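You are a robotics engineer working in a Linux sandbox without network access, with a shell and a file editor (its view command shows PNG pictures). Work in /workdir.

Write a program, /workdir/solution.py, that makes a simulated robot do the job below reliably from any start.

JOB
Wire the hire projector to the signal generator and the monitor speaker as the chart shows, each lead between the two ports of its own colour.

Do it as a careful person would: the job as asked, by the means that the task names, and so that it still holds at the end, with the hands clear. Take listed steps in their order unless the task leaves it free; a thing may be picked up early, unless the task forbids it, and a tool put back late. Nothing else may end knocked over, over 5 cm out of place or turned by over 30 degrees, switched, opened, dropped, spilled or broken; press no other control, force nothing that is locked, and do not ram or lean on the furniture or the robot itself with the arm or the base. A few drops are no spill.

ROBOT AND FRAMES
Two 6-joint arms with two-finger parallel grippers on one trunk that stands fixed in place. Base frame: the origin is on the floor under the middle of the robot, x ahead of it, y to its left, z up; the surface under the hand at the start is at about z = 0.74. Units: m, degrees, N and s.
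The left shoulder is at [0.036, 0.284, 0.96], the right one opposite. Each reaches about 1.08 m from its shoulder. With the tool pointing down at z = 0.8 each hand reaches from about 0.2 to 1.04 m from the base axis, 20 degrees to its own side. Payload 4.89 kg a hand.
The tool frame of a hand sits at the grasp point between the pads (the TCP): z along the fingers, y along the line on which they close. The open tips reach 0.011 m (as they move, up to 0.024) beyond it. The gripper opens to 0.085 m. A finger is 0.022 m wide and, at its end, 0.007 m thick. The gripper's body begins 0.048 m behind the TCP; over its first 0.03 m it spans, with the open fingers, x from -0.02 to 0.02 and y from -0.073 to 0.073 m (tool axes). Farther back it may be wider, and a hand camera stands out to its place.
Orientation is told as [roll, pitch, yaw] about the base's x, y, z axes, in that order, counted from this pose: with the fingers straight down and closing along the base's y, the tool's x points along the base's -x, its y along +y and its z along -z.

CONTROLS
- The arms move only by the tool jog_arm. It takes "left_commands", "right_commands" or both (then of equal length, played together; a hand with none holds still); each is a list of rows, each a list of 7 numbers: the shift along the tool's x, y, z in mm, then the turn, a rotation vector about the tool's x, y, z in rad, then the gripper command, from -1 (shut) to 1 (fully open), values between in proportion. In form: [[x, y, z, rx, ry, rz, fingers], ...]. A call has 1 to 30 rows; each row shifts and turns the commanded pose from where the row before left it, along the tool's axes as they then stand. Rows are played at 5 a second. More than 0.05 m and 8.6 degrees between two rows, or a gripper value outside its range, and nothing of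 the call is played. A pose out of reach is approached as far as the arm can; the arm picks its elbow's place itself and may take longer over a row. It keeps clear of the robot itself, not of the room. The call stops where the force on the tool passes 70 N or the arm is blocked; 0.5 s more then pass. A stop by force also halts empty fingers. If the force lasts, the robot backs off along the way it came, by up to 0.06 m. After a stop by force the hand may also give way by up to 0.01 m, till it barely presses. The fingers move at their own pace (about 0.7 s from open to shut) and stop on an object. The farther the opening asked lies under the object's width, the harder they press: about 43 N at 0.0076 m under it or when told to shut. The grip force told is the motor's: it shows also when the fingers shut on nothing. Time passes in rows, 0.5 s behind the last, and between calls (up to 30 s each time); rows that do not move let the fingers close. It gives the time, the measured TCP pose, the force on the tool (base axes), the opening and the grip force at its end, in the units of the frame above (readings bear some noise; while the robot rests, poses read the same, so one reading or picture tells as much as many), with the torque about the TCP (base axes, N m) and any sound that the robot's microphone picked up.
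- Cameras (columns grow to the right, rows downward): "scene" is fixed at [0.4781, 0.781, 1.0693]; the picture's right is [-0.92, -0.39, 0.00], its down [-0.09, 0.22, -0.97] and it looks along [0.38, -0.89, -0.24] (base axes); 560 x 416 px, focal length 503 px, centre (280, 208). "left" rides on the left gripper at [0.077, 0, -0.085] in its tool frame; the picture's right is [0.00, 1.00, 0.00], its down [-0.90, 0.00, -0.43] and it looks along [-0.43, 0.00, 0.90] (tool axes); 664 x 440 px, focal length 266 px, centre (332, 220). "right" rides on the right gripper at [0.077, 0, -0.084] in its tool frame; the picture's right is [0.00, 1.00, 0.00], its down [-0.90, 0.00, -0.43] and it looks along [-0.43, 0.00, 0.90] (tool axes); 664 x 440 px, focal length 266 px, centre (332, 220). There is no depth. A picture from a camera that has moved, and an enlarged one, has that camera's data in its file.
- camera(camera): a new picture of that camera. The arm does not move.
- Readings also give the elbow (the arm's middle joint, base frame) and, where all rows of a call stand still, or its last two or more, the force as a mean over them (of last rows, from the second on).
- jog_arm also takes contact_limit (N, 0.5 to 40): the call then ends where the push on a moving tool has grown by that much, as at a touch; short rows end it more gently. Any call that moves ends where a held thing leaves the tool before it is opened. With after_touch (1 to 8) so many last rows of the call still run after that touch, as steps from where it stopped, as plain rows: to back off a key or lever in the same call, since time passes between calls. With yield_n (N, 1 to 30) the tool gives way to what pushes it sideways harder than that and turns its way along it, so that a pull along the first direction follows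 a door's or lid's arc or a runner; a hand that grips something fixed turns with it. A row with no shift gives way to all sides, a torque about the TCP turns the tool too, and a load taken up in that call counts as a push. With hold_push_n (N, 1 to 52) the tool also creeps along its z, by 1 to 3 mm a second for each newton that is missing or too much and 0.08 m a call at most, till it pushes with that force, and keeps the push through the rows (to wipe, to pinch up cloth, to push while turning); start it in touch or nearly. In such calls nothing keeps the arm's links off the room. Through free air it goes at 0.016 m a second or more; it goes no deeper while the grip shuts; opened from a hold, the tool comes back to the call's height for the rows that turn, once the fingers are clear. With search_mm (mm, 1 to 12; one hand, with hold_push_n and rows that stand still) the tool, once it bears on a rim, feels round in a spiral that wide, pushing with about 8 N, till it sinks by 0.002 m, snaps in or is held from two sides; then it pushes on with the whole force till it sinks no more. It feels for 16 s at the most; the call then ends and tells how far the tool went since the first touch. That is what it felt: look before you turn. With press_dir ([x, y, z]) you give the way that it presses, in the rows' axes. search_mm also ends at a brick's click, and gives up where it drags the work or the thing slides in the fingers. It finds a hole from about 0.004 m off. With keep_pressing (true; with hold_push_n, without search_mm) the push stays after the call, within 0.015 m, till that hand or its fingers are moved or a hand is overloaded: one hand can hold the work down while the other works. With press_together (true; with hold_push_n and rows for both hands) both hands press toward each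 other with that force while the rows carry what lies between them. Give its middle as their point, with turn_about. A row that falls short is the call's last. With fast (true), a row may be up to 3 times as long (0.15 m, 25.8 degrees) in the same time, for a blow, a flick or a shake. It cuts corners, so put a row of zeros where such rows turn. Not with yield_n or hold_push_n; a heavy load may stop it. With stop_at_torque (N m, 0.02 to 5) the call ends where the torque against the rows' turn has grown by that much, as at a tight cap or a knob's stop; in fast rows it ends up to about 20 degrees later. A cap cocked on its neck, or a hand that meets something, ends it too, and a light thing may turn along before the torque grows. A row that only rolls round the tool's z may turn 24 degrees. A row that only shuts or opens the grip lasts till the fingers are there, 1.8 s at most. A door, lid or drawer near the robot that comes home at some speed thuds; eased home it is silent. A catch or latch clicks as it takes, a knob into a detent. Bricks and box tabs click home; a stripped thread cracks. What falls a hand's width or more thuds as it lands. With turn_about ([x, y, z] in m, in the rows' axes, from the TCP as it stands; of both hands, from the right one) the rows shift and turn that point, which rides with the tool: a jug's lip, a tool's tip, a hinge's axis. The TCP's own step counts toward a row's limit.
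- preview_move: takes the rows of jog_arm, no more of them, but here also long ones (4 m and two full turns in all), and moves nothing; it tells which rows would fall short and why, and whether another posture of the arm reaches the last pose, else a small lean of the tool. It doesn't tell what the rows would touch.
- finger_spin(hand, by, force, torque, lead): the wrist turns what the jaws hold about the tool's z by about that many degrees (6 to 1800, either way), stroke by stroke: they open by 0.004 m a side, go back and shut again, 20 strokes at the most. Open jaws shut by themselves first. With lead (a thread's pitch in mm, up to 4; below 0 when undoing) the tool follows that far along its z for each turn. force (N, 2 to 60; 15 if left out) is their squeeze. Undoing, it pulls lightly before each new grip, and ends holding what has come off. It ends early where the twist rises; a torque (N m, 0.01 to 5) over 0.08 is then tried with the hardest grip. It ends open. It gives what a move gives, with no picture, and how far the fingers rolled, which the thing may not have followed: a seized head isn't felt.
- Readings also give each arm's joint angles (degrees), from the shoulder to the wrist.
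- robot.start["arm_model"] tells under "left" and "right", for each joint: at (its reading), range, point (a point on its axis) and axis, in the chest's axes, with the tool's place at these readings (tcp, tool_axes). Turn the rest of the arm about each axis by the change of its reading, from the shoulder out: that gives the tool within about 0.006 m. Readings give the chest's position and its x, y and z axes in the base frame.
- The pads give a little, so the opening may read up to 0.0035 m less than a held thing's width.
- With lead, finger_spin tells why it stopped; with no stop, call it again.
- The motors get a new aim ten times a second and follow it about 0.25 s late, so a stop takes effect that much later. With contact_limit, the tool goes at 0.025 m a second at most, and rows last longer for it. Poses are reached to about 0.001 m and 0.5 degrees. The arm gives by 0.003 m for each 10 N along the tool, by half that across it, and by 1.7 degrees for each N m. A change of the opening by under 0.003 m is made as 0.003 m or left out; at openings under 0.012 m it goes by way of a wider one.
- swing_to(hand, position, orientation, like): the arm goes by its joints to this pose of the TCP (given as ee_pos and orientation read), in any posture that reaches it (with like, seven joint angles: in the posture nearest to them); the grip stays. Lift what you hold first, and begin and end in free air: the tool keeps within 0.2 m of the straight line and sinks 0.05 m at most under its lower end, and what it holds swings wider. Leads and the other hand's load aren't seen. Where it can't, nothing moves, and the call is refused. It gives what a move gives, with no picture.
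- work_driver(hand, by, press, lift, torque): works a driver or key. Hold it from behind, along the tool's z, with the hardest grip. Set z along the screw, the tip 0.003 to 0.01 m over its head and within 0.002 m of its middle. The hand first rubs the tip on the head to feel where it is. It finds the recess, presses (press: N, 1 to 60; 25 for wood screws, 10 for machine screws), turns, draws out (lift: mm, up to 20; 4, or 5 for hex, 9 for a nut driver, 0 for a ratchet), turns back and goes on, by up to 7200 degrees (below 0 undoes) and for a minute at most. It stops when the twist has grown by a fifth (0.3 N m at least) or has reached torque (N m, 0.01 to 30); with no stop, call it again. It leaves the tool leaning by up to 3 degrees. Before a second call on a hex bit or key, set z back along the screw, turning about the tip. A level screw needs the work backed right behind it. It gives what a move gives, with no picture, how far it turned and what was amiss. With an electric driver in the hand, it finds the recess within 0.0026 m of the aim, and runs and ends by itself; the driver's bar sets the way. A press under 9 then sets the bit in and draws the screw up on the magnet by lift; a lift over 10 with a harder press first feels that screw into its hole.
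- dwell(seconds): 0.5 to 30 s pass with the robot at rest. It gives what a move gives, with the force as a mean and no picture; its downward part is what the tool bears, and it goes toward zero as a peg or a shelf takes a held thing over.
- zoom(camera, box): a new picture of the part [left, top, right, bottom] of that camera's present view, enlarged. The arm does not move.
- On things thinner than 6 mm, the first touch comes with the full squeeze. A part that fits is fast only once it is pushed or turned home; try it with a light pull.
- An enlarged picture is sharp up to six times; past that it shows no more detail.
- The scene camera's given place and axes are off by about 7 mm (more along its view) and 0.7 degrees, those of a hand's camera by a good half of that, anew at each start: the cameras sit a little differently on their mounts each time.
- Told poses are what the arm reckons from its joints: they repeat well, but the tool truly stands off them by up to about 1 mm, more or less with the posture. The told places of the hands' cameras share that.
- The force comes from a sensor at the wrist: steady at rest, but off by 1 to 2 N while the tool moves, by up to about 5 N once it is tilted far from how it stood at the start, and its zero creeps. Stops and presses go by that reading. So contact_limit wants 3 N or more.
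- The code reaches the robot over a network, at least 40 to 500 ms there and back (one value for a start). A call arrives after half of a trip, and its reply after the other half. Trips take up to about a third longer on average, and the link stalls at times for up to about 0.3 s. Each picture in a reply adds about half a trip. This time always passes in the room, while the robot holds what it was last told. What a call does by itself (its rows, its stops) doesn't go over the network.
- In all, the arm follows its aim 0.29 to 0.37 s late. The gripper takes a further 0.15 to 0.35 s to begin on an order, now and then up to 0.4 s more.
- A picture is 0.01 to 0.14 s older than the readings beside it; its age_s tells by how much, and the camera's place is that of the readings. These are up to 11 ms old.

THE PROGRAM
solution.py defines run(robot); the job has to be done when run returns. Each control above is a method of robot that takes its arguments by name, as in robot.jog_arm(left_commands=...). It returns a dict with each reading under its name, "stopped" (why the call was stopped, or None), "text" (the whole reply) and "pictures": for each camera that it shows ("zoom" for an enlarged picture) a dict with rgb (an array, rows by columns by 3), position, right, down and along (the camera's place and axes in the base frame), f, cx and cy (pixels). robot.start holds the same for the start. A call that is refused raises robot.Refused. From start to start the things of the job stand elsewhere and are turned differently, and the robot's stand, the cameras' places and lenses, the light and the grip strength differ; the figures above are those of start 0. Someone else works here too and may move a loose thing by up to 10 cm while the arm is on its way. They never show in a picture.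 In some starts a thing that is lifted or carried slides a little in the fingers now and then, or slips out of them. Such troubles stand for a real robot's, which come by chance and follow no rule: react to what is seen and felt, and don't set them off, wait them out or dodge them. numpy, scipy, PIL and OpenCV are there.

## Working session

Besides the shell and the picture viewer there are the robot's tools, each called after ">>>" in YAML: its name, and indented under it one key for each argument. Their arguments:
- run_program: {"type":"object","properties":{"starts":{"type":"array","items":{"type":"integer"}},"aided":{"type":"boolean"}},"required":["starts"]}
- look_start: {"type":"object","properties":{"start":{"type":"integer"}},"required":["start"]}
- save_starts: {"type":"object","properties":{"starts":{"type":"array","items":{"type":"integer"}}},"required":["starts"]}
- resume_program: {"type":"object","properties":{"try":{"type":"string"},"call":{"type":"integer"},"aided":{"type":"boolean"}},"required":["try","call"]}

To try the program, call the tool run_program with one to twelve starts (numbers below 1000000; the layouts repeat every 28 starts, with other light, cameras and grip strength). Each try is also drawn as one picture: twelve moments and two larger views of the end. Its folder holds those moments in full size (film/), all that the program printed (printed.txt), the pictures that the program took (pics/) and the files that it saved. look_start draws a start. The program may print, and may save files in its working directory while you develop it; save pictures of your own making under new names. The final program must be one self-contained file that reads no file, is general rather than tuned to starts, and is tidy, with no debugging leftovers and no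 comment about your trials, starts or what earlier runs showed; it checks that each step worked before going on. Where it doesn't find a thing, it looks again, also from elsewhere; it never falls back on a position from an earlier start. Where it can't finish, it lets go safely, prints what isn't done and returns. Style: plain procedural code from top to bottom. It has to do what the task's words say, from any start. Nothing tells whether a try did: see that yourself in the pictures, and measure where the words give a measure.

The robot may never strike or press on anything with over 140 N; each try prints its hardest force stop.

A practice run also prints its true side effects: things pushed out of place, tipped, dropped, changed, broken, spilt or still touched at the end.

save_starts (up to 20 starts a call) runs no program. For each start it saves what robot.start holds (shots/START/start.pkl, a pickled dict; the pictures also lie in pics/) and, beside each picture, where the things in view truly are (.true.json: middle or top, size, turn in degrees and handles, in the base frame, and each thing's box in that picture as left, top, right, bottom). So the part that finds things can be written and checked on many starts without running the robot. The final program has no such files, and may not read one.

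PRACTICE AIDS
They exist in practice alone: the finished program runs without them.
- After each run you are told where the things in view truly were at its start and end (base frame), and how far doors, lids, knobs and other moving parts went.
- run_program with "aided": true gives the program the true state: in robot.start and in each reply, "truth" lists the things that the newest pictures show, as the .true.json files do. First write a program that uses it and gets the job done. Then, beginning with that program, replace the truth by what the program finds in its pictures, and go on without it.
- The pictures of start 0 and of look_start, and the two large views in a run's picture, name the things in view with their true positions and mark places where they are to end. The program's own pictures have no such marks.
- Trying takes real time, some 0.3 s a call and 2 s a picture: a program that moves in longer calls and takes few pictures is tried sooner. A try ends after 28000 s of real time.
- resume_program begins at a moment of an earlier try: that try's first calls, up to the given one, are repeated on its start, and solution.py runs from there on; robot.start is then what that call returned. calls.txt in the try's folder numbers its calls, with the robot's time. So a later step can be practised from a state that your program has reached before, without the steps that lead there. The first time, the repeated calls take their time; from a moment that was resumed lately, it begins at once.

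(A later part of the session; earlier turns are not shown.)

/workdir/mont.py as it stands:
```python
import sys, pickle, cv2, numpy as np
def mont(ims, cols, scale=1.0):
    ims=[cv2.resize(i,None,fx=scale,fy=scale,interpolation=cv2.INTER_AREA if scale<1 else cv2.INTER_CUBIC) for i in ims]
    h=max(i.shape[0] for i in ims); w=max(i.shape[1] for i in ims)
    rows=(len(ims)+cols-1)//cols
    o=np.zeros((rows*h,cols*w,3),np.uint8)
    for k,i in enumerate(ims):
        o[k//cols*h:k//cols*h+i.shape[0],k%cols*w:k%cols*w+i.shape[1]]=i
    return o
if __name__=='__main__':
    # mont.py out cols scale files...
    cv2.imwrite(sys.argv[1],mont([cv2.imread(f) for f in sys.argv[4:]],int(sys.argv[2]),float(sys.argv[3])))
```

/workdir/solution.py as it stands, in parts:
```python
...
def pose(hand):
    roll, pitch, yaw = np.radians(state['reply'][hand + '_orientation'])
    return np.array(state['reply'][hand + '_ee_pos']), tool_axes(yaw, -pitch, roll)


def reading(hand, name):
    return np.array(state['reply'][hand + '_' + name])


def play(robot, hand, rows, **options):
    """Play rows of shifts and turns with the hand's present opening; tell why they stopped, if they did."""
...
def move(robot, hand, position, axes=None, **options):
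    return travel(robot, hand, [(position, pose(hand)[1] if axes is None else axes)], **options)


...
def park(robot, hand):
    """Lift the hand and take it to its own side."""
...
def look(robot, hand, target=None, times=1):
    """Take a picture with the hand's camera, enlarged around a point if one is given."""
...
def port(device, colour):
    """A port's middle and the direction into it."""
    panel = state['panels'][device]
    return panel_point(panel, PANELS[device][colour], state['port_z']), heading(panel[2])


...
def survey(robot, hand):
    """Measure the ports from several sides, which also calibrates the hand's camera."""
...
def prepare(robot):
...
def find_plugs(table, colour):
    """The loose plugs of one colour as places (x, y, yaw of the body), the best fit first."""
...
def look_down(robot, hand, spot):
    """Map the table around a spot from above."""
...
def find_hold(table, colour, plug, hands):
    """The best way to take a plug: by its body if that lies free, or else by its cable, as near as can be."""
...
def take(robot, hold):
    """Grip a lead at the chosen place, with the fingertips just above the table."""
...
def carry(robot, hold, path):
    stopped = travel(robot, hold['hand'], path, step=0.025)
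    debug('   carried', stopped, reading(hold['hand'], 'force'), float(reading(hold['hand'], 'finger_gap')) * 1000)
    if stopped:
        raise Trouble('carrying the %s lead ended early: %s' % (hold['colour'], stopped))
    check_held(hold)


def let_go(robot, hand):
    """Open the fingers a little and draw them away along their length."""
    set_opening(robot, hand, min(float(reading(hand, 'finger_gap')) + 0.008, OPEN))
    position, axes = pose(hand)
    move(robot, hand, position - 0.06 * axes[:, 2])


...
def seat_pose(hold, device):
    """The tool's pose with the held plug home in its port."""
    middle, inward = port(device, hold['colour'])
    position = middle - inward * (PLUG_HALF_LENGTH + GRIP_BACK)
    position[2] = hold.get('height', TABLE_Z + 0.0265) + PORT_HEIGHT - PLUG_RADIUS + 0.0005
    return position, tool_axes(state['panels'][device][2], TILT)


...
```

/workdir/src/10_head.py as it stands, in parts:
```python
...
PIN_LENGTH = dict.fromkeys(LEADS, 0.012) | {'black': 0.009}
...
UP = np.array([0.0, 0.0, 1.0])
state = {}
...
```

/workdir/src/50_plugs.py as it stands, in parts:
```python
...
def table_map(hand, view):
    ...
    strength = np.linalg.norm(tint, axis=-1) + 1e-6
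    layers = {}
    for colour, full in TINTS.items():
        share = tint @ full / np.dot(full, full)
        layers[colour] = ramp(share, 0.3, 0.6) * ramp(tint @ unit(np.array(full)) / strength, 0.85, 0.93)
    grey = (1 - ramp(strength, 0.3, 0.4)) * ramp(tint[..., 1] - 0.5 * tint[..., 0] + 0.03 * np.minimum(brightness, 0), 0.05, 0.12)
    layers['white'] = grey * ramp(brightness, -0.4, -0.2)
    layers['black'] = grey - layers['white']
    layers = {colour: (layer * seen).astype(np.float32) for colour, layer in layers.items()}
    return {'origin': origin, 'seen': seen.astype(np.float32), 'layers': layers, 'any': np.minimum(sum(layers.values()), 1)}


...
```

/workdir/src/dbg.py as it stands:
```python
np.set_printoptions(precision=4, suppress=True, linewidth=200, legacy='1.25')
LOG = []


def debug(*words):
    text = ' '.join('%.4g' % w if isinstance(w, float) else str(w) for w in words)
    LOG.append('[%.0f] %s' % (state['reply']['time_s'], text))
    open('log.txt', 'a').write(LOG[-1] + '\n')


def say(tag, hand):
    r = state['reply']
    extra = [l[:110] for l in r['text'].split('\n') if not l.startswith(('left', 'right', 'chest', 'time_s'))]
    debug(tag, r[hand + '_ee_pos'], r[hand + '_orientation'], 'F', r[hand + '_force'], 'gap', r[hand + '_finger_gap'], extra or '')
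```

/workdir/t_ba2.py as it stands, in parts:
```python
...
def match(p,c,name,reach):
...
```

```bash
cd /workdir; grep -v -e survey -e 'not in sight' runs/012_start43/log.txt | sed 's/np.float64//g;s/np.float32//g;s/array//g' | cut -c1-230 | head -75
```

```text
[76] scan {'black': [[0.792, 0.134, -0.328], [0.809, 0.193, -0.3]], 'green': [[0.804, 0.029, -0.37], [0.826, 0.085, -0.371]], 'blue': [[0.799, 0.282, -0.043], [0.801, 0.342, -0.0]], 'red': [[0.802, -0.076, -0.427], [0.776, -0.132,
[78]    free? black [ 0.8091  0.1935 -0.2955] 0.1498 0
[78] step black [ 0.8091  0.1935 -0.2955] generator ['left'] ('left', 0.021, 0.007, False)
[82]    hover [(([ 1.8125, -0.3914]), -0.1, 0.87), (([  2.9187, -61.7748]), -1.3, 0.85)]
[87]    touch stopped in row 9 (left hand):  0.2026 [ 0.1829 -0.1042] [0.  0.1 2.2]
[90]    shut 20.8 36.1 0.7668
[93]    carried None [-0.3  0.   1.4] 21.3
[93]    hole [-0.      0.0671  0.9517]
[99]    met [-8.2517 -0.159  -0.3   ] [-0.6  0.2  0.7] idle [-0.5 -0.1  1. ]
[101]    pushed 28 [ 0.6483 -1.159   0.1   ] [-23.2   0.3   2.7] [ -0.1 -14.    0.1] None
[103]    pulled 2.999 [ 3.6 -2.3 -1.4]
[109]    free? black [ 0.7929  0.1357 -0.2905] 0 0
[109] step black [ 0.7929  0.1357 -0.2905] projector ['left', 'right'] ('left', 0.021, 0.007, False)
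[112]    hover [(([ 1.389 , -0.4452]), 0.1, 0.86)]
[117]    touch stopped in row 9 (left hand):  0.3026 [-0.3149 -0.0213] [-0.2 -0.1  2.5]
[120]    shut 21.3 35.9 0.767
[124]    carried None [-0.2  0.5  1.6] 21.3
[124]    hole [0.004  2.5549 1.6897]
[130]    met [-7.9916 -0.605  -0.2   ] [ 0.5 -0.7  0.1] idle [-0.5  0.4  1.1]
[132]    pushed 28 [-1.0916 -1.605   0.1   ] [-28.7   4.8   5.4] [  0.6 -13.6  -0.1] None
[134]    pulled 3.701 [ 3.9 -2.9 -0.7]
[140]    free? green [ 0.8039  0.0289 -0.3694] 0 0
[140] step green [ 0.8039  0.0289 -0.3694] projector ['left', 'right'] ('left', 0.012, 0.007, False)
[143]    hover [(([ 1.7199, -0.2074]), -0.1, 0.82), (([ 1.7827, 60.4029]), 0.2, 0.79)]
[149]    touch stopped in row 10 (left hand): 0.9026 [ 0.8317 -0.1727] [0.1 0.2 2.3]
[152]    shut 12.4 35.7 0.7674
[155]    carried None [-0.4  0.4  1.6] 12.4
[155]    hole [-0.0006 -0.3662 -0.2274]
[160]    met [-13.2391   0.1301  -0.1   ] [-0.1  0.1  1.2] idle [-0.8  0.   1.2]
[171]    search [0.855, 0.0538, 0.8038] [-2.5, -12.7, 1.1] F [-1.1, 1.1, 2.2] gap 0.0124 ['the left tool went since the first touch: [0.0061, -0.0003, -0.0001]', 'stopped in row 2 (left hand): it sank and bears again, or is held f
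[174]    pushed 28 [-1.1391 -0.4699  0.2   ] [-26.8   6.3   6. ] [ -2.2 -11.2   0.9] None
[176]    pulled 6.7 [-4.5  3.2  3. ]
[189]    search [0.8628, 0.0543, 0.8124] [-0.7, -11.0, 0.7] F [0.6, 0.5, 3.0] gap 0 ['the left tool went since the first touch: [0.0105, 0.0002, 0.009]', 'stopped in row 2 (left hand): the held thing left the tool; the commanded p
[190]    pushed 40 [ 6.2609 -1.6699  8.7   ] [-1.1 -0.1  0.9] [ -0.7 -10.4   0.5] stopped in row 3 (left hand): the held thing left the tool; the commanded pose is now the measured one
[192]    pulled 5.599 [0.3 0.4 0.7]
[197]    pushed 50 [ 6.9609 -1.2699  9.7   ] [-48.8   9.6  10.7] [-0.5 -7.9  0.2] None
[199]    pulled 9.8 [0.1 0.2 1.2]
[202] TROUBLE the green plug does not stay in the projector
[228] scan {'black': [], 'green': [[0.832, 0.087, -0.436], [0.861, 0.054, 0.0]], 'blue': [[0.799, 0.282, -0.029], [0.801, 0.342, -0.028]], 'red': [[0.802, -0.076, -0.428], [0.776, -0.132, -0.429]], 'white': [[0.735, -0.182, 0.142]
[232]    free? green [ 0.8619  0.0534 -0.0011] 0 90
[232] step green [ 0.8619  0.0534 -0.0011] projector ['left', 'right'] ('left', 0.004, 0.034999999999999996, False)
[234]    spot [0.6717 0.0434 0.    ] wish [0.6917 0.0534] 4.335
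[237]    hover [(([-29.6357,  33.073 ]), -24.7, 0.87)]
[242]    touch stopped in row 9 (left hand):  1.3 [0.0681 0.392 ] [-0.3  0.7  1.7]
[246]    shut 5.9 31.6 0.7656
[249]    carried None [1.3 0.2 0.8] 5.9
[281] scan {'black': [], 'green': [[0.849, 0.096, -0.382], [0.77, 0.121, -0.336]], 'blue': [[0.799, 0.282, -0.028], [0.801, 0.342, -0.028]], 'red': [[0.802, -0.075, -0.429], [0.776, -0.131, -0.43]], 'white': [[0.735, -0.182, 0.136
[284]    free? green [ 0.8481  0.0967 -0.37  ] 0 0
[284] step green [ 0.8481  0.0967 -0.37  ] projector ['left', 'right'] ('left', 0.012, 0.007, False)
[288]    hover [(([ 1.9727, -0.0164]), -0.0, 0.83)]
[293]    touch stopped in row 10 (left hand): 0.9026 [0.22   0.0069] [0.  0.8 2.6]
[296]    shut 12.4 35.7 0.7674
[299]    carried None [0.2 0.  1.6] 12.4
[299]    hole [-0.     -0.0136  0.4628]
[304]    met [-10.9998  -0.4501  -0.6   ] [-0.3  0.1  0.9] idle [0.  0.  1.5]
[314]    search [0.8558, 0.053, 0.805] [-1.1, -12.8, 0.7] F [-0.7, 1.5, 1.5] gap 0.0124 ['the left tool went since the first touch: [0.0054, -0.0009, 0.0013]', 'stopped in row 2 (left hand): it sank and bears again, or is held fro
[317]    pushed 28 [-2.2998 -1.1501  0.3   ] [-26.5   5.7   6.4] [ -0.7 -11.1   0.7] None
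[319]    pulled 6.8 [-2.9  2.6  3.9]
[334]    search [0.8615, 0.0602, 0.8156] [0.3, -11.1, 0.6] F [0.0, -0.2, 1.1] gap 0 ['the left tool went since the first touch: [0.009, 0.0072, 0.0114]', 'stopped in row 2 (left hand): the held thing left the tool; the commanded p
[336]    pushed 40 [ 5.6002  5.5499 11.3   ] [-38.5   5.8   7.3] [ 0.5 -8.9  0.3] None
[338]    pulled 9.201 [0.3 0.2 0.8]
[343]    pushed 50 [ 6.0002  5.3499 11.8   ] [-49.3   8.9   7.7] [ 0.6 -8.4  0.3] None
[345]    pulled 10.3 [0.5 0.4 1.5]
[349] TROUBLE the green plug does not stay in the projector
[377] scan {'black': [], 'green': [[0.757, 0.118, -0.813], [0.862, 0.054, -0.02]], 'blue': [[0.799, 0.282, -0.028], [0.801, 0.342, -0.028]], 'red': [[0.802, -0.076, -0.428], [0.776, -0.131, -0.428]], 'white': [[0.734, -0.182, 0.13
[381]    free? green [ 0.8618  0.0521 -0.0001] 0 90
[381] step green [ 0.8618  0.0521 -0.0001] projector ['left', 'right'] ('left', 0.004, 0.034999999999999996, False)
[385]    spot [0.6726 0.0421 0.    ] wish [0.6926 0.0521] 3.689
[388]    hover []
[392]    touch stopped in row 9 (left hand):  1.1 [ 0.9809 -0.2732] [0.1 0.5 1.5]
[395]    shut 1.6 34.9 0.7654
[399]    carried None [0.8 0.5 0.7] 1.6
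[482] scan {'black': [], 'green': [], 'blue': [[0.799, 0.282, -0.032], [0.801, 0.343, -0.029]], 'red': [[0.775, -0.131, 2.742], [0.801, -0.077, -0.428]], 'white': [[0.743, -0.241, 0.146], [0.735, -0.181, 0.146], [0.684, 0.634, -3.
[556] scan {'black': [], 'green': [], 'blue': [[0.799, 0.282, -0.035], [0.801, 0.343, -0.001]], 'red': [[0.775, -0.13, 2.74], [0.801, -0.077, -0.43]], 'white': [[0.743, -0.24, 0.145], [0.735, -0.181, 0.148], [0.685, 0.634, -3.138]
[627] scan {'black': [], 'green': [], 'blue': [[0.799, 0.282, -0.038], [0.801, 0.342, -0.033]], 'red': [[0.776, -0.132, -0.428], [0.801, -0.077, -0.427]], 'white': [[0.743, -0.241, 0.142], [0.735, -0.181, 0.152]], 'orange': [[0.72
```

```bash
cd /workdir; cat > lg.sh <<'EOF'
grep -v -e survey -e 'not in sight' -e ' scan ' -e 'free?' -e hover $1/log.txt | sed 's/np.float64//g;s/np.float32//g;s/array//g;s/stopped in row [0-9]* ([a-z]* hand)://g;s/the [a-z]* tool went since the first touch//;s/  */ /g' | python -c "
import sys,re
for l in sys.stdin:
    print(re.sub(r'-?\d+\.\d{2,}', lambda m: ('%.3f' if abs(float(m.group()))<1 and 'step' in l or 'spot' in l else '%.1f') % float(m.group()) if 'search' not in l else m.group(), l.rstrip())[:${2:-150}])"
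EOF
sh lg.sh runs/012_start44 | grep -v -e touch -e 'carried None' -e shut; echo; sh lg.sh runs/012_start28 | grep -v -e touch -e 'carried None' -e shut
```

```text
[59] step black [0.812 0.292 0.035] generator ['left'] ('left', 0.021, 0.007, False)
[71] hole [ 0.0 -0.0 0.6]
[75] met [-9.0 -0.0 -0.7 ] [0.1 0.8 0. ] idle [ 0.1 -0.2 -0.6]
[77] pushed 28 [ 1.0 0.4 -0.3 ] [-22.7 2. 2.3] [ 0.2 -14. 0.7] None
[79] pulled 2.7 [ 3.5 0.6 -2.2]
[84] step black [0.815 0.232 0.035] projector ['left'] ('left', 0.021, 0.007, False)
[96] hole [ 0.0 -0.9 0.4]
[100] met [-8.2 -0.0 -0.4 ] [ 0.3 0.3 -0.6] idle [ 0.4 0.4 -0.4]
[102] pushed 28 [0.4 0.6 0.1 ] [-23.6 7.3 3.4] [ 0.4 -13.8 -0.1] None
[104] pulled 1.7 [ 4.8 1.3 -2.5]
[109] step green [ 0.826 0.136 -0.049] None ['left', 'right'] ('left', 0.012, 0.007, False)
[112] spot [0.690 0.267 0. ] wish [0.680 0.287] 2.240
[131] step green [ 0.820 0.078 -0.249] projector ['left'] ('left', 0.004, 0.080, False)
[133] spot [0.700 0.128 0. ] wish [0.690 0.078] 5.923
[150] step green [ 0.699 0.122 -0.000] projector ['left'] ('left', 0.012, 0.007, False)
[162] hole [-0.0 2.0 -0.3]
[166] met [-10.0 0.9 -0.3 ] [ 1.4 -0.4 -0.4] idle [ 0.7 0. -0.1]
[184] search [0.8546, 0.1581, 0.8044] [-3.1, -13.2, 1.6] F [-7.9, -1.1, -4.9] gap 0.012 [': [0.0034, 0.0022, 0.0013]']
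[187] pushed 28 [-2.2 2.7 1.3 ] [-29.6 0.2 -2.5] [ -3. -12. 1.5] None
[188] pulled 3.3 [ 0.2 -2.9 -5.2]
[194] step green [0.690 0.288 1.3] generator ['left'] ('left', 0.012, 0.007, False)
[208] hole [ 0.0 -0.6 0.2]
[212] met [-13.9 -0.1 -1.1 ] [ 0.1 0.4 -0.4] idle [ 0.6 0. -0.5]
[225] search [0.8472, 0.3927, 0.8031] [-2.6, -14.2, 1.3] F [-1.1, 0.1, 0.3] gap 0.012 [': [0.0057, 0.0014, 0.0001]', 'heard: snap', ' it sank and bear
[228] pushed 28 [ 7.0 4.4 -1.9 ] [-19.7 6.7 0.6] [ -2.3 -13. 1.2] None
[230] pulled 2.8 [ 5.7 3.2 -2.7]
[234] step blue [0.729 0.348 0.407] None ['left', 'right'] ('left', 0.012, 0.007, False)
[237] spot [0.690 0.167 0. ] wish [0.690 0.167] 0.002
[255] step blue [0.719 0.382 0.464 ] generator ['left'] ('left', 0.012, 0.007, False)
[267] hole [-0.0 1.5 2.0]
[271] met [-12.4 0.2 -0.4 ] [ 0.2 1.1 -0.6] idle [ 0.6 0.3 -0.2]
[289] search [0.8506, 0.36, 0.8068] [-1.6, -13.5, 0.8] F [-8.0, 0.9, -0.3] gap 0.012 [': [0.0075, -0.0003, 0.0037]']
[291] pushed 28 [6.5 0.4 4.2 ] [-22. 2.8 3.3] [ -1.6 -12.6 0.8] None
[293] pulled 2.3 [5.8 1.1 1.2]
[298] step blue [ 0.695 0.158 -0.898] projector ['left'] ('left', 0.012, 0.007, False)
[311] hole [-0. 0.1 -0.7]
[315] met [-12.0 -0.2 0.3 ] [-0.4 0.7 0.2] idle [ 0.1 0.1 -0.6]
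[325] search [0.8502, 0.1245, 0.8045] [-0.5, -13.8, 0.8] F [-0.1, 0.5, -0.3] gap 0.012 [': [0.0058, 0.0011, 0.0007]', ' it sank and bears again, or is
[328] pushed 28 [ 2.1 1.3 -0.5 ] [-23.4 5.7 -1.2] [ -0.2 -12.6 0.7] None
[329] pulled 4.5 [-1.2 1.6 -4.9]
[348] search [0.8562, 0.1261, 0.8031] [-3.3, -12.3, 2.4] F [-8.6, 12.7, -10.7] gap 0.012 [': [0.0021, 0.0014, 0.0002]']
[350] pushed 40 [ 5.9 -0.8 0. ] [-29.4 7.2 -7.9] [ -3.5 -11.4 2. ] None
[352] pulled 4.3 [ -0.1 -1.2 -15. ]
[355] pushed 50 [ 9.2 -2.1 -0.7 ] [-48.8 11.2 3.2] [-3.5 -9.8 1.5] None
[357] pulled 4.7 [ 5.9 0.3 -4.8]
[360] TROUBLE the blue plug does not stay in the projector
[384] step blue [ 0.798 0.094 -1.1] projector ['left'] ('left', 0.012, 0.007, False)
[398] hole [ 0.0 -4.7 -0.3]
[402] met [-7.2 0.8 -0.4 ] [ 1.4 0.3 -1. ] idle [ 0.7 0.1 -0.5]
[405] pushed 28 [ 5.8 1.3 -0.6 ] [-20.8 5.2 2.3] [ 0.1 -13.8 0.1] None
[406] pulled 2.7 [ 1.4 3.2 -1.8]
[411] step red [ 0.779 0.028 -0.192] None ['left', 'right'] ('left', 0.012, 0.007, False)
[414] spot [0.688 0.174 0. ] wish [0.685 0.184] 2.192
[434] step red [ 0.767 -0.029 -0.324] projector ['left', 'right'] ('left', 0.012, 0.007, False)
[446] hole [-0.0 0.7 1.7]
[451] met [-8.1 0.6 0.4 ] [ 3. 0.1 -1.1] idle [-0.3 0.3 -0.6]
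[468] search [0.8579, 0.0879, 0.804] [2.7, -14.8, -1.1] F [-10.0, -3.7, 0.2] gap 0.012 [': [0.0043, -0.0003, 0.0003]']
[471] pushed 28 [ 3.1 -0.2 0.4 ] [-26.7 -1.7 2.3] [ 2.8 -13.7 -0.9] None
[472] pulled 3.4 [ 5.4 -5.4 -2.4]
[478] step red [0.691 0.190 1.1] generator ['left'] ('left', 0.012, 0.007, False)
[492] hole [ 0.0 -1.3 0.2]
[496] met [-9.5 0.3 -1.1 ] [ 3.5 1.7 -1.4] idle [ 0.1 0.8 -0.2]
[510] search [0.8519, 0.3281, 0.8035] [0.6, -13.6, -0.5] F [-0.7, 0.8, -0.9] gap 0.012 [': [0.0056, 0.0009, 0.0005]', 'heard: snap', ' it sank and bea
[512] pushed 28 [ 0.9 1.4 -1. ] [-27.1 3.4 4.1] [ 0.7 -12.2 -0.5] None
[514] pulled 4.3 [ 1.4 1.7 -1.5]
[530] search [0.8544, 0.3298, 0.803] [-2.8, -12.1, -0.5] F [0.2, -0.3, -0.8] gap 0.012 [': [0.004, 0.0017, 0.0006]', ' it sank and bears again, or is 
[533] pushed 40 [10.8 2.5 -2.4 ] [-34.4 -0.5 2. ] [ -2.9 -10.1 -0.5] None
[534] pulled 3.1 [ 1.3 -0.5 -4.6]
[544] step white [ 0.828 -0.146 -0.118] None ['right', 'left'] ('right', 0.012, 0.007, False)
[547] spot [0.692 0.007 0. ] wish [0.686 0.007] 0.541
[567] step white [ 0.817 -0.204 -0.416] projector ['right'] ('right', 0.012, 0.007, False)
[579] hole [-0.0 0.4 -0.2]
[583] met [-8.0 0.1 -0.4 ] [ 2.5 -0.5 -0.5] idle [ 0.7 -0.6 0. ]
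[592] search [0.8566, -0.0283, 0.8043] [-1.5, -14.0, 1.1] F [-0.1, 0.7, -1.0] gap 0.0124 [': [0.0033, -0.0004, 0.0015]', ' it sank and bears again, or
[594] pushed 28 [5.0 0.8 2.1 ] [-23.2 -2.1 5.2] [ -1.6 -12.5 1.2] None
[596] pulled 3.6 [1.7 2. 3.1]

[67] step black [ 0.811 0.198 -0.479 ] generator ['left'] ('left', 0.021, 0.007, False)
[82] hole [0. 0.2 1.1]
[86] met [-8.8 -0.2 -0.6 ] [ 0.2 0.7 -1.7] idle [ 0.2 0.6 -1.5]
[89] pushed 28 [-6.1 -1.1 -0.1 ] [-27.9 3.6 2.4] [ 0. -13.4 -0.1] None
[91] pulled 8.1 [ 0.9 0.3 -1.4]
[110] search [0.858, 0.1898, 0.8024] [1.7, -13.3, 0.6] F [-9.6, 14.2, 0.1] gap 0.0212 [': [0.0045, 0.001, -0.0011]']
[113] pushed 40 [ 4.0 -0.4 -0.5 ] [-38.3 16.5 5.1] [ 1.9 -11.8 0.2] None
[115] pulled 2.3 [ 7.2 9.4 -3.7]
[121] step black [ 0.784 0.144 -0.433] projector ['left', 'right'] ('left', 0.021, 0.007, False)
[135] hole [-0.0 -2.1 0.8]
[140] met [-9.0 0.3 -0.5 ] [ 0.1 0.5 -1.8] idle [ 0.7 0.7 -1.4]
[142] pushed 28 [ 0.1 1.1 -0.4 ] [-25.6 11.5 2.7] [ 0.7 -14.2 0. ] None
[144] pulled 1.8 [ 4.9 2.3 -2.2]
[150] step green [ 0.809 0.029 -0.101] projector ['left', 'right'] ('left', 0.012, 0.007, False)
[163] hole [0. 0.1 0.2]
[167] met [-14.4 -0.2 -0.8 ] [ 0.1 1.3 -1.4] idle [ 0.6 0.5 -1.4]
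[171] search [0.853, 0.0532, 0.8031] [0.9, -14.0, 0.2] F [1.8, 0.3, -1.5] gap 0.0123 [': [0.0061, 0.0004, 0.0002]', ' it sank and bears again, or is h
[173] pushed 28 [-1.4 0.7 -0.1 ] [-24.8 5. 5.3] [ 1.2 -12.4 0.1] None
[175] pulled 4.2 [1.4 0.5 0.6]
[184] search [0.8589, 0.0579, 0.8115] [1.2, -13.1, -0.1] F [0.4, 0.9, -0.1] gap 0 [': [0.0041, 0.0049, 0.0082]', ' the held thing left the tool; the c
[187] pushed 40 [5.6 5.6 9. ] [-38.7 7.3 7. ] [ 1.4 -11.1 -0.4] None
[189] pulled 7 [-0.4 0.7 1.1]
[193] pushed 50 [6.0 4.8 8.9 ] [-50.5 9. 7.4] [ 1.4 -10.5 -0.4] None
[195] pulled 8.5 [ 1.2 0.7 -0.3]
[199] TROUBLE the green plug does not stay in the projector
[229] step green [0.861 0.050 0.001] projector ['left', 'right'] ('left', 0.004, 0.035, False)
[231] spot [0.672 0.040 0. ] wish [0.692 0.050] 4.941
[254] step green [ 0.828 0.098 -0.192] projector ['left', 'right'] ('left', 0.012, 0.007, False)
[267] hole [-0. -0.1 0.5]
[271] met [-14.4 -0.3 -0.1 ] [ 0. 1.3 -1.6] idle [ 0.6 1.1 -1.6]
[276] search [0.8551, 0.053, 0.8045] [1.4, -13.3, 0.3] F [-0.9, 1.2, -1.2] gap 0.0123 [': [0.0087, 0.0016, 0.0005]', ' it sank and bears again, or is 
[278] pushed 28 [ 1.5 1.0 -0.2 ] [-26.4 5.2 1.2] [ 1.7 -11.8 0.2] None
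[280] pulled 3.6 [ 3.2 1.2 -4.7]
[286] step green [0.713 0.156 0.451] generator ['left'] ('left', 0.012, 0.007, False)
[301] hole [-0.0 -1.7 -0.8]
[305] met [-13.6 0.8 -0.2 ] [ 0. 1.5 -2. ] idle [ 0.3 0.4 -1.3]
[309] search [0.8514, 0.2929, 0.8043] [1.1, -13.8, -0.1] F [-0.9, 0.4, -1.2] gap 0.012 [': [0.0069, 0.0005, 0.0001]', ' it sank and bears again, or is
[312] pushed 28 [ 2.4 2.0 -0.9 ] [-19.9 4.5 0.2] [ 1.3 -12.7 0. ] None
[314] pulled 2.8 [ 3.8 1.5 -3.1]
[319] step blue [ 0.735 0.228 -0.091] None ['left', 'right'] ('left', 0.012, 0.007, False)
[322] spot [0.683 0.080 0. ] wish [0.693 0.080] 0.999
[342] step blue [0.740 0.284 0.392 ] generator ['left'] ('left', 0.012, 0.007, False)
[356] hole [0.0 0.3 0.3]
[361] met [-14.9 0.6 -0.8 ] [ 0.8 1. -1.8] idle [ 0.2 0.7 -1.5]
[371] search [0.8531, 0.2611, 0.8025] [-1.3, -13.6, 1.5] F [0.2, 1.3, -0.6] gap 0.012 [': [0.0053, -0.0001, -0.0005]', ' it sank and bears again, or i
[374] pushed 28 [-0.3 1.6 -0.7 ] [-24.9 4.1 3.1] [ -1.1 -12.3 1.4] None
[376] pulled 1.8 [ 3.7 2.2 -1.7]
[381] step blue [ 0.690 0.081 -1.2] projector ['left', 'right'] ('left', 0.012, 0.007, False)
[397] hole [0. 0.2 0.2]
[401] met [-12.8 1.2 -0.8 ] [ 0.5 0.8 -1.5] idle [ 0.1 0.6 -1.5]
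[404] search [0.8557, 0.0215, 0.8038] [1.3, -14.1, -0.2] F [1.2, 0.9, -2.4] gap 0.012 [': [0.0071, 0.0003, 0.0007]', ' it sank and bears again, or is 
[407] pushed 28 [ 1.0 1.0 -0.5 ] [-26.4 5.9 2.3] [ 1.7 -12.7 -0.3] None
[409] pulled 2.8 [ 1.5 0.2 -2.8]
[420] step red [ 0.812 -0.112 -0.057] None ['right', 'left'] ('right', 0.012, 0.007, False)
[423] spot [0.683 0.040 0. ] wish [0.691 0.040] 0.773
[445] step red [ 0.800 -0.166 -0.392] projector ['right', 'left'] ('right', 0.012, 0.007, False)
[459] hole [ 0.0 2.0 -1.6]
[464] met [-7.9 0.0 -0.4 ] [ 1.6 0. -1. ] idle [-0.1 0. -0.5]
[482] search [0.8568, -0.0112, 0.803] [2.2, -14.2, -0.5] F [-9.6, 5.3, 12.7] gap 0.012 [': [0.0057, -0.0016, -0.0006]']
[484] pushed 28 [ 1.1 -1.3 -2.3 ] [-26.7 2.6 12.3] [ 2.3 -13.1 -0.3] None
[486] pulled 1.7 [3.1 8.2 8.3]
[498] step red [0.686 0.057 1.2] generator ['left'] ('left', 0.012, 0.007, False)
[515] hole [-0.0 -0.5 -0.0]
[519] met [-15.7 0.5 -0.7 ] [ 0.2 1.2 -1. ] idle [ 0.5 1. -1.4]
[522] search [0.8515, 0.2285, 0.8043] [0.7, -13.7, 0.1] F [-0.9, 1.2, -1.2] gap 0.012 [': [0.0082, 0.0006, 0.0008]', ' it sank and bears again, or is 
[525] pushed 28 [-0.5 1.2 -0.4 ] [-25.4 2.7 1.7] [ 0.8 -12.3 0.2] None
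[527] pulled 3.2 [ 2. 0.7 -4.2]
[538] step white [ 0.817 -0.222 -0.194 ] None ['right', 'left'] ('right', 0.012, 0.007, False)
[541] spot [ 0.690 -0.055 0. ] wish [ 0.691 -0.055] 0.058
[564] step white [ 0.801 -0.264 -0.444] projector ['right'] ('right', 0.012, 0.007, False)
[579] hole [-0.0 -0.7 -0.0]
[583] met [-11.6 0.7 -0.1 ] [0.3 0. 0. ] idle [-0.1 0.2 -0.4]
[601] search [0.8565, -0.1276, 0.8052] [2.0, -12.8, -0.8] F [-7.8, -1.9, 3.2] gap 0.012 [': [0.0079, -0.0013, 0.0023]']
[604] pushed 28 [ 4.9 -0.5 1. ] [-25.1 -5.4 3.7] [ 1.2 -11.7 -0.7] None
[606] pulled 2.9 [ 2.6 -1.2 0.3]
```

View /workdir/runs/012_start44/film.png

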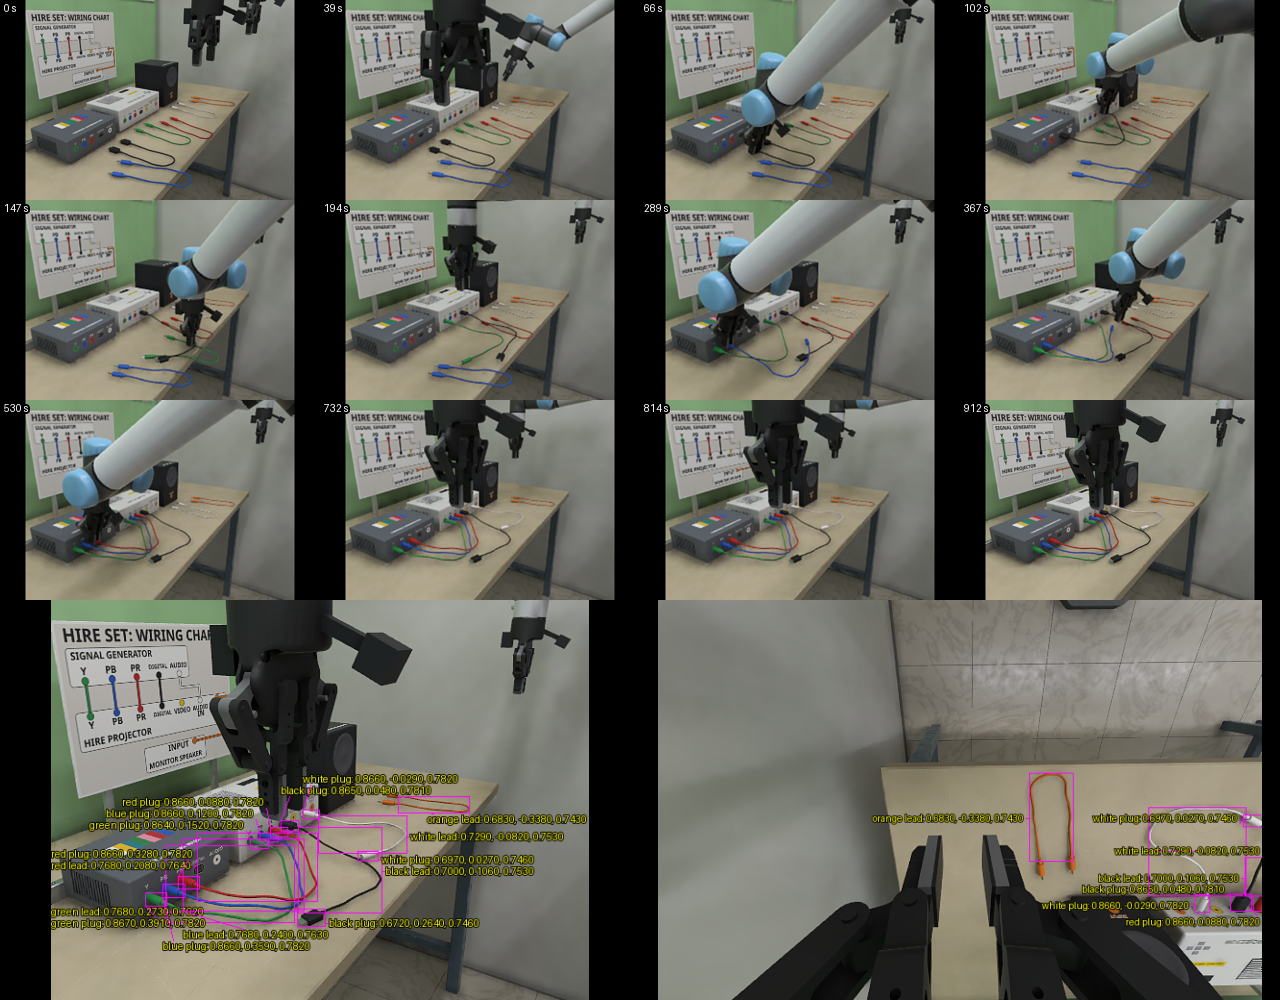

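```bash
cd /workdir; cat > sheet.py <<'EOF'
import sys, glob, json, re, cv2, numpy as np
from mont import mont
# sheet.py run t0 t1 cols scale
d, t0, t1, cols, sc = sys.argv[1], float(sys.argv[2]), float(sys.argv[3]), int(sys.argv[4]), float(sys.argv[5])
T = {}
for l in open(d + '/calls.txt'):
    m = re.match(r'\s*(\d+)\D+?([\d.]+) s', l)
    if m: T[int(m.group(1))] = float(m.group(2))
ims = []
for f in sorted(glob.glob(d + '/pics/*.png')):
    n = int(f.split('/')[-1].split('_')[0]); t = T.get(n, -1)
    if t0 <= t <= t1:
        im = cv2.resize(cv2.imread(f), (664, 440))[::-1, ::-1].copy(); cv2.putText(im, '%d t=%.0f' % (n, t), (5, 30), 0, 1, (0, 255, 255), 2); ims.append(im)
step = int(sys.argv[6]) if len(sys.argv) > 6 else 1
cv2.imwrite('v/a.png', mont(ims[::step], cols, sc)); print(len(ims))
EOF
sed -n '60,64p' runs/012_start44/calls.txt | cut -c1-200; grep -c . runs/012_start44/calls.txt; grep -i -e snap -e heard runs/012_start44/calls.txt | head; ls runs/012_start44
```

```text
60 80.5 s jog_arm
61 81.7 s jog_arm
62 81.8 s zoom
63 83.5 s jog_arm
64 83.6 s zoom
490
calls.txt
film
film.png
log.txt
pics
printed.txt
solution.py
```

```bash
cd /workdir; python sheet.py runs/012_start44 66 152 4 0.6
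```

```text
15
```

View /workdir/v/a.png

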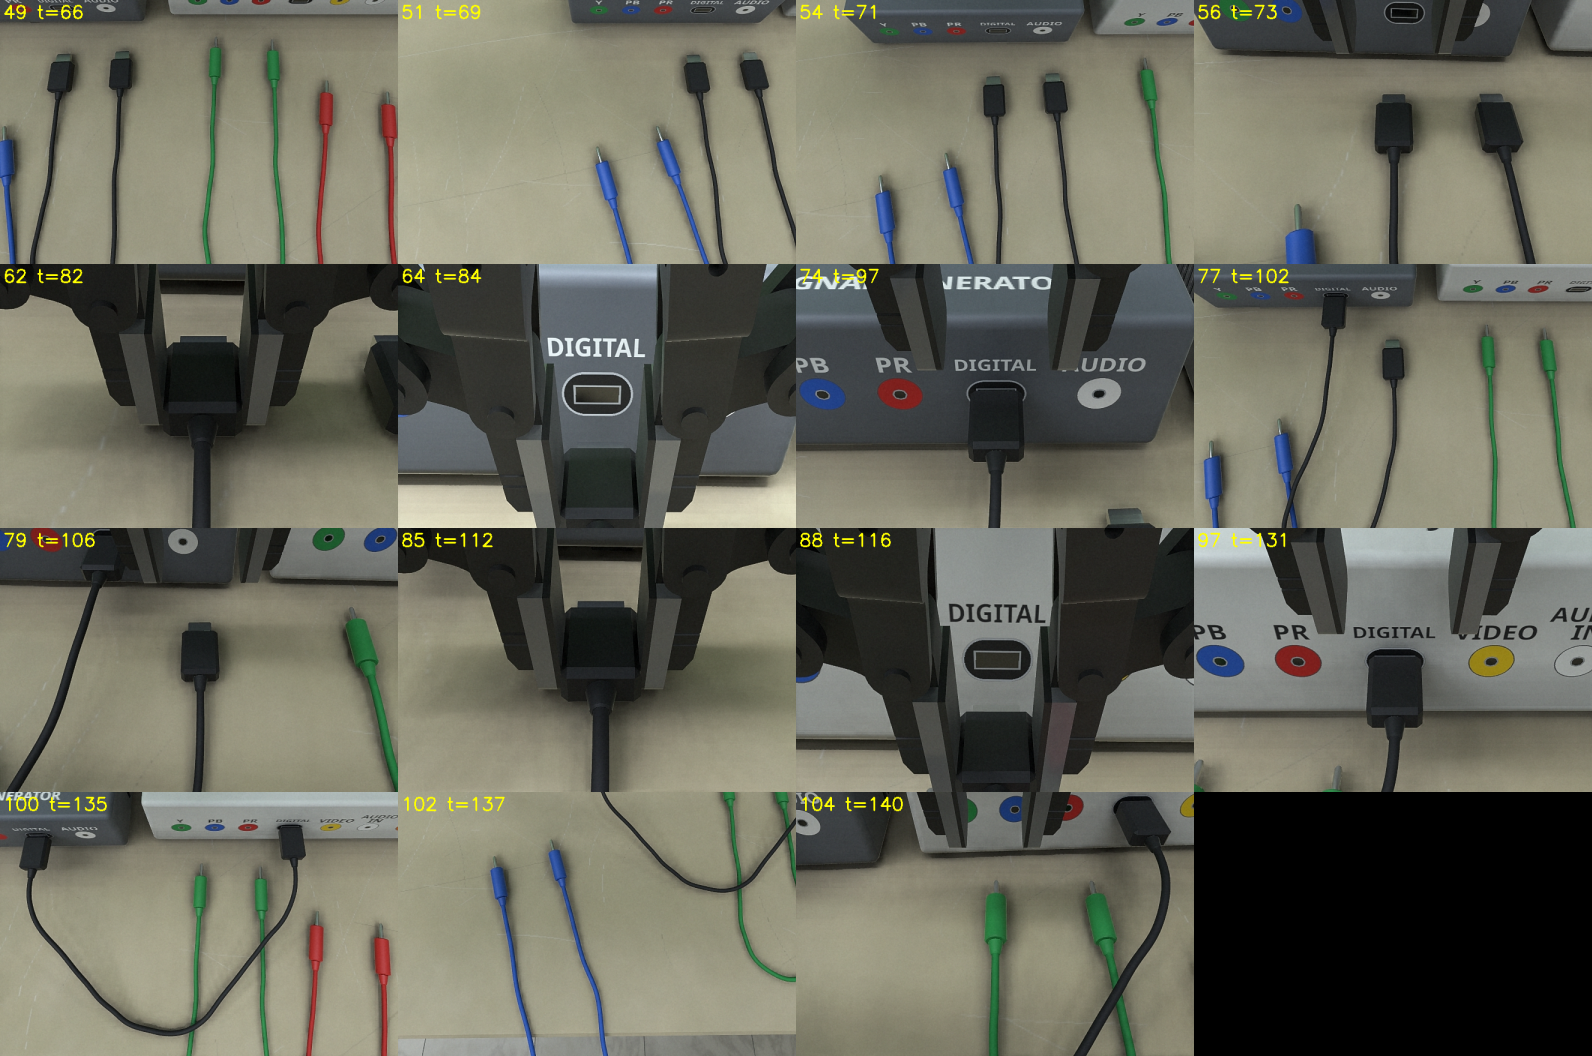

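```bash
cd /workdir; cat > src/exp3.py <<'EOF'


def snd():
    return [l for l in state['reply']['text'].split('\n') if 'heard' in l]
def curve(robot, h, home, n, sign, limit, count, tag):
    d = n @ pose(h)[1]; out = []
    for k in range(count):
        play(robot, h, [np.r_[d * 0.7 * sign, 0, 0, 0]])
        x = (pose(h)[0] - home) @ n * 1000; F = reading(h, 'force')
        out.append('%.1f:%.0f%s' % (x, -F[0], '*' + str(snd()) if snd() else ''))
        if abs(F[0]) > limit or (sign < 0 and x < -9) or state['reply']['stopped']: break
    debug(tag, ' '.join(out), 'F', F, reading(h, 'orientation'), state['reply']['stopped'])
def run(robot):
    prepare(robot)
    for hand, other in (('right', 'left'), ('left', 'right')):
        park(robot, other); survey(robot, hand)
    h = 'left'
    g = port('generator', 'green')[0][:2]
    for colour, dy, device in (('black', -0.15, 'generator'), ('blue', -0.03, 'generator')):
        T = look_down(robot, h, g + [-0.09, dy]); plug = max(find_plugs(T, colour), key=lambda p: p[1])
        hold = find_hold(T, colour, plug, [h]); take(robot, hold)
        home, axes = seat_pose(hold, device); home[2] += 0.001; middle, n = port(device, colour)
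        p, R = pose(h); before = home - 0.04 * n
        carry(robot, hold, [(p + 0.02 * UP, R), (before + 0.028 * UP, axes), (before, axes)])
        for rep in range(2):
            start = home - (PIN_LENGTH[colour] + 0.005) * n
            move(robot, h, start, axes); move(robot, h, start, axes)
            look(robot, h, middle, 6)
            debug('start', (pose(h)[0] - home) * 1000, reading(h, 'force'))
            curve(robot, h, home, n, 1, 47, 50, 'push')
            look(robot, h, middle, 6)
            curve(robot, h, home, n, -1, 47, 45, 'pull')
        move(robot, h, start, axes); move(robot, h, start, axes)
        for lim in (10, 25, 40):
            st = move(robot, h, home + 0.02 * n, axes, step=0.001, contact_limit=lim)
            debug('limit', lim, (pose(h)[0] - home) * 1000, reading(h, 'force'), reading(h, 'orientation'), snd(), st)
        let_go(robot, h); look(robot, h, middle, 6)
EOF
cat src/10_head.py src/dbg.py src/[2-7]0_*.py src/exp3.py > solution.py
```

```text
(no output)
```

>>> run_program:
  starts: [28,44,43]

```text
start 28: the program ran to its end; ended at 428 s after 349 calls; force stops 0; side effects: none; picture: runs/013_start28/film.png
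truly, at the start (base frame, m): green lead middle [0.698, 0.072, 0.743]; green plug middle [0.817, 0.09, 0.746], turned -96.0 degrees; green plug middle [0.811, 0.031, 0.746], turned -96.0 degrees; blue lead middle [0.624, 0.27, 0.743]; blue plug middle [0.742, 0.289, 0.746], turned -95.0 degrees; blue plug middle [0.737, 0.229, 0.746], turned -95.0 degrees; red lead middle [0.694, -0.135, 0.743]; red plug middle [0.814, -0.113, 0.746], turned -93.0 degrees; red plug middle [0.807, -0.171, 0.746], turned -92.0 degrees; black lead middle [0.688, 0.2, 0.743]; black plug middle [0.81, 0.199, 0.746], turned -117.0 degrees; black plug middle [0.783, 0.146, 0.746], turned -117.0 degrees; white lead middle [0.702, -0.226, 0.743]; white plug middle [0.819, -0.223, 0.746], turned -101.0 degrees; white plug middle [0.813, -0.272, 0.746], turned -105.0 degrees; orange lead middle [0.696, -0.452, 0.743]
truly, at the end (base frame, m): green lead middle [0.698, 0.072, 0.743]; green plug middle [0.817, 0.09, 0.746], turned -96.0 degrees; green plug middle [0.811, 0.031, 0.746], turned -96.0 degrees; blue lead middle [0.698, 0.311, 0.743]; blue plug middle [0.816, 0.241, 0.746], turned -133.0 degrees; blue plug middle [0.741, 0.225, 0.746], turned -112.0 degrees; red lead middle [0.694, -0.135, 0.743]; red plug middle [0.814, -0.113, 0.746], turned -93.0 degrees; red plug middle [0.807, -0.171, 0.746], turned -92.0 degrees; black lead middle [0.705, 0.206, 0.743]; black plug middle [0.839, 0.196, 0.746], turned -111.0 degrees; black plug middle [0.784, 0.145, 0.746], turned -114.0 degrees; white lead middle [0.702, -0.226, 0.743]; white plug middle [0.819, -0.223, 0.746], turned -101.0 degrees; white plug middle [0.813, -0.272, 0.746], turned -105.0 degrees; orange lead middle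 [0.696, -0.452, 0.743]

start 44: the program ran to its end; ended at 466 s after 455 calls; force stops 0; side effects: none; picture: runs/013_start44/film.png
truly, at the start (base frame, m): green lead middle [0.711, 0.112, 0.743]; green plug middle [0.829, 0.135, 0.746], turned -93.0 degrees; green plug middle [0.826, 0.075, 0.746], turned -93.0 degrees; blue lead middle [0.62, 0.322, 0.742]; blue plug middle [0.722, 0.385, 0.746], turned -73.0 degrees; blue plug middle [0.74, 0.328, 0.746], turned -73.0 degrees; red lead middle [0.662, 0.021, 0.743]; red plug middle [0.782, 0.028, 0.746], turned -101.0 degrees; red plug middle [0.77, -0.031, 0.746], turned -101.0 degrees; black lead middle [0.7, 0.256, 0.743]; black plug middle [0.812, 0.291, 0.746], turned -87.0 degrees; black plug middle [0.815, 0.231, 0.746], turned -87.0 degrees; white lead middle [0.711, -0.164, 0.743]; white plug middle [0.83, -0.148, 0.746], turned -97.0 degrees; white plug middle [0.822, -0.208, 0.746], turned -97.0 degrees; orange lead middle [0.683, -0.338, 0.743]
truly, at the end (base frame, m): green lead middle [0.711, 0.112, 0.743]; green plug middle [0.829, 0.135, 0.746], turned -93.0 degrees; green plug middle [0.826, 0.075, 0.746], turned -93.0 degrees; blue lead middle [0.729, 0.368, 0.752]; blue plug middle [0.869, 0.36, 0.782], turned -90.0 degrees; blue plug middle [0.782, 0.273, 0.746], turned -121.0 degrees; red lead middle [0.662, 0.021, 0.743]; red plug middle [0.782, 0.028, 0.746], turned -101.0 degrees; red plug middle [0.77, -0.031, 0.746], turned -101.0 degrees; black lead middle [0.734, 0.284, 0.752]; black plug middle [0.866, 0.289, 0.782], turned -90.0 degrees; black plug middle [0.815, 0.231, 0.746], turned -88.0 degrees; white lead middle [0.711, -0.164, 0.743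]; white plug middle [0.83, -0.148, 0.746], turned -97.0 degrees; white plug middle [0.822, -0.208, 0.746], turned -97.0 degrees; orange lead middle [0.683, -0.338, 0.743]

start 43: the program ran to its end; ended at 599 s after 452 calls; force stops 0; side effects: none; picture: runs/013_start43/film.png
truly, at the start (base frame, m): green lead middle [0.708, 0.097, 0.743]; green plug middle [0.828, 0.083, 0.746], turned -111.0 degrees; green plug middle [0.806, 0.027, 0.746], turned -111.0 degrees; blue lead middle [0.686, 0.315, 0.743]; blue plug middle [0.803, 0.341, 0.746], turned -92.0 degrees; blue plug middle [0.801, 0.281, 0.746], turned -92.0 degrees; red lead middle [0.686, -0.056, 0.743]; red plug middle [0.804, -0.077, 0.746], turned -115.0 degrees; red plug middle [0.779, -0.132, 0.746], turned -115.0 degrees; black lead middle [0.691, 0.194, 0.743]; black plug middle [0.809, 0.192, 0.746], turned -106.0 degrees; black plug middle [0.792, 0.135, 0.746], turned -106.0 degrees; white lead middle [0.628, -0.226, 0.743]; white plug middle [0.739, -0.181, 0.746], turned -82.0 degrees; white plug middle [0.747, -0.24, 0.746], turned -82.0 degrees; orange lead middle [0.637, -0.426, 0.743]
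truly, at the end (base frame, m): green lead middle [0.708, 0.097, 0.743]; green plug middle [0.828, 0.083, 0.746], turned -111.0 degrees; green plug middle [0.806, 0.027, 0.746], turned -111.0 degrees; blue lead middle [0.731, 0.283, 0.753]; blue plug middle [0.863, 0.263, 0.781], turned -90.0 degrees; blue plug middle [0.811, 0.272, 0.746], turned -70.0 degrees; red lead middle [0.686, -0.056, 0.743]; red plug middle [0.804, -0.077, 0.746], turned -115.0 degrees; red plug middle [0.779, -0.132, 0.746], turned -115.0 degrees; black lead middle [0.731, 0.207, 0.753]; black plug middle [0.866, 0.191, 0.782], turned -91.0 degrees; black plug middle [0.792, 0.134, 0.746], turned -106.0 degrees; white lead middle [0.628, -0.226, 0.743]; white plug middle [0.739, -0.181, 0.746], turned -82.0 degrees; white plug middle [0.747, -0.24, 0.746], turned -82.0 degrees; orange lead middle [0.637, -0.426, 0.743]
```

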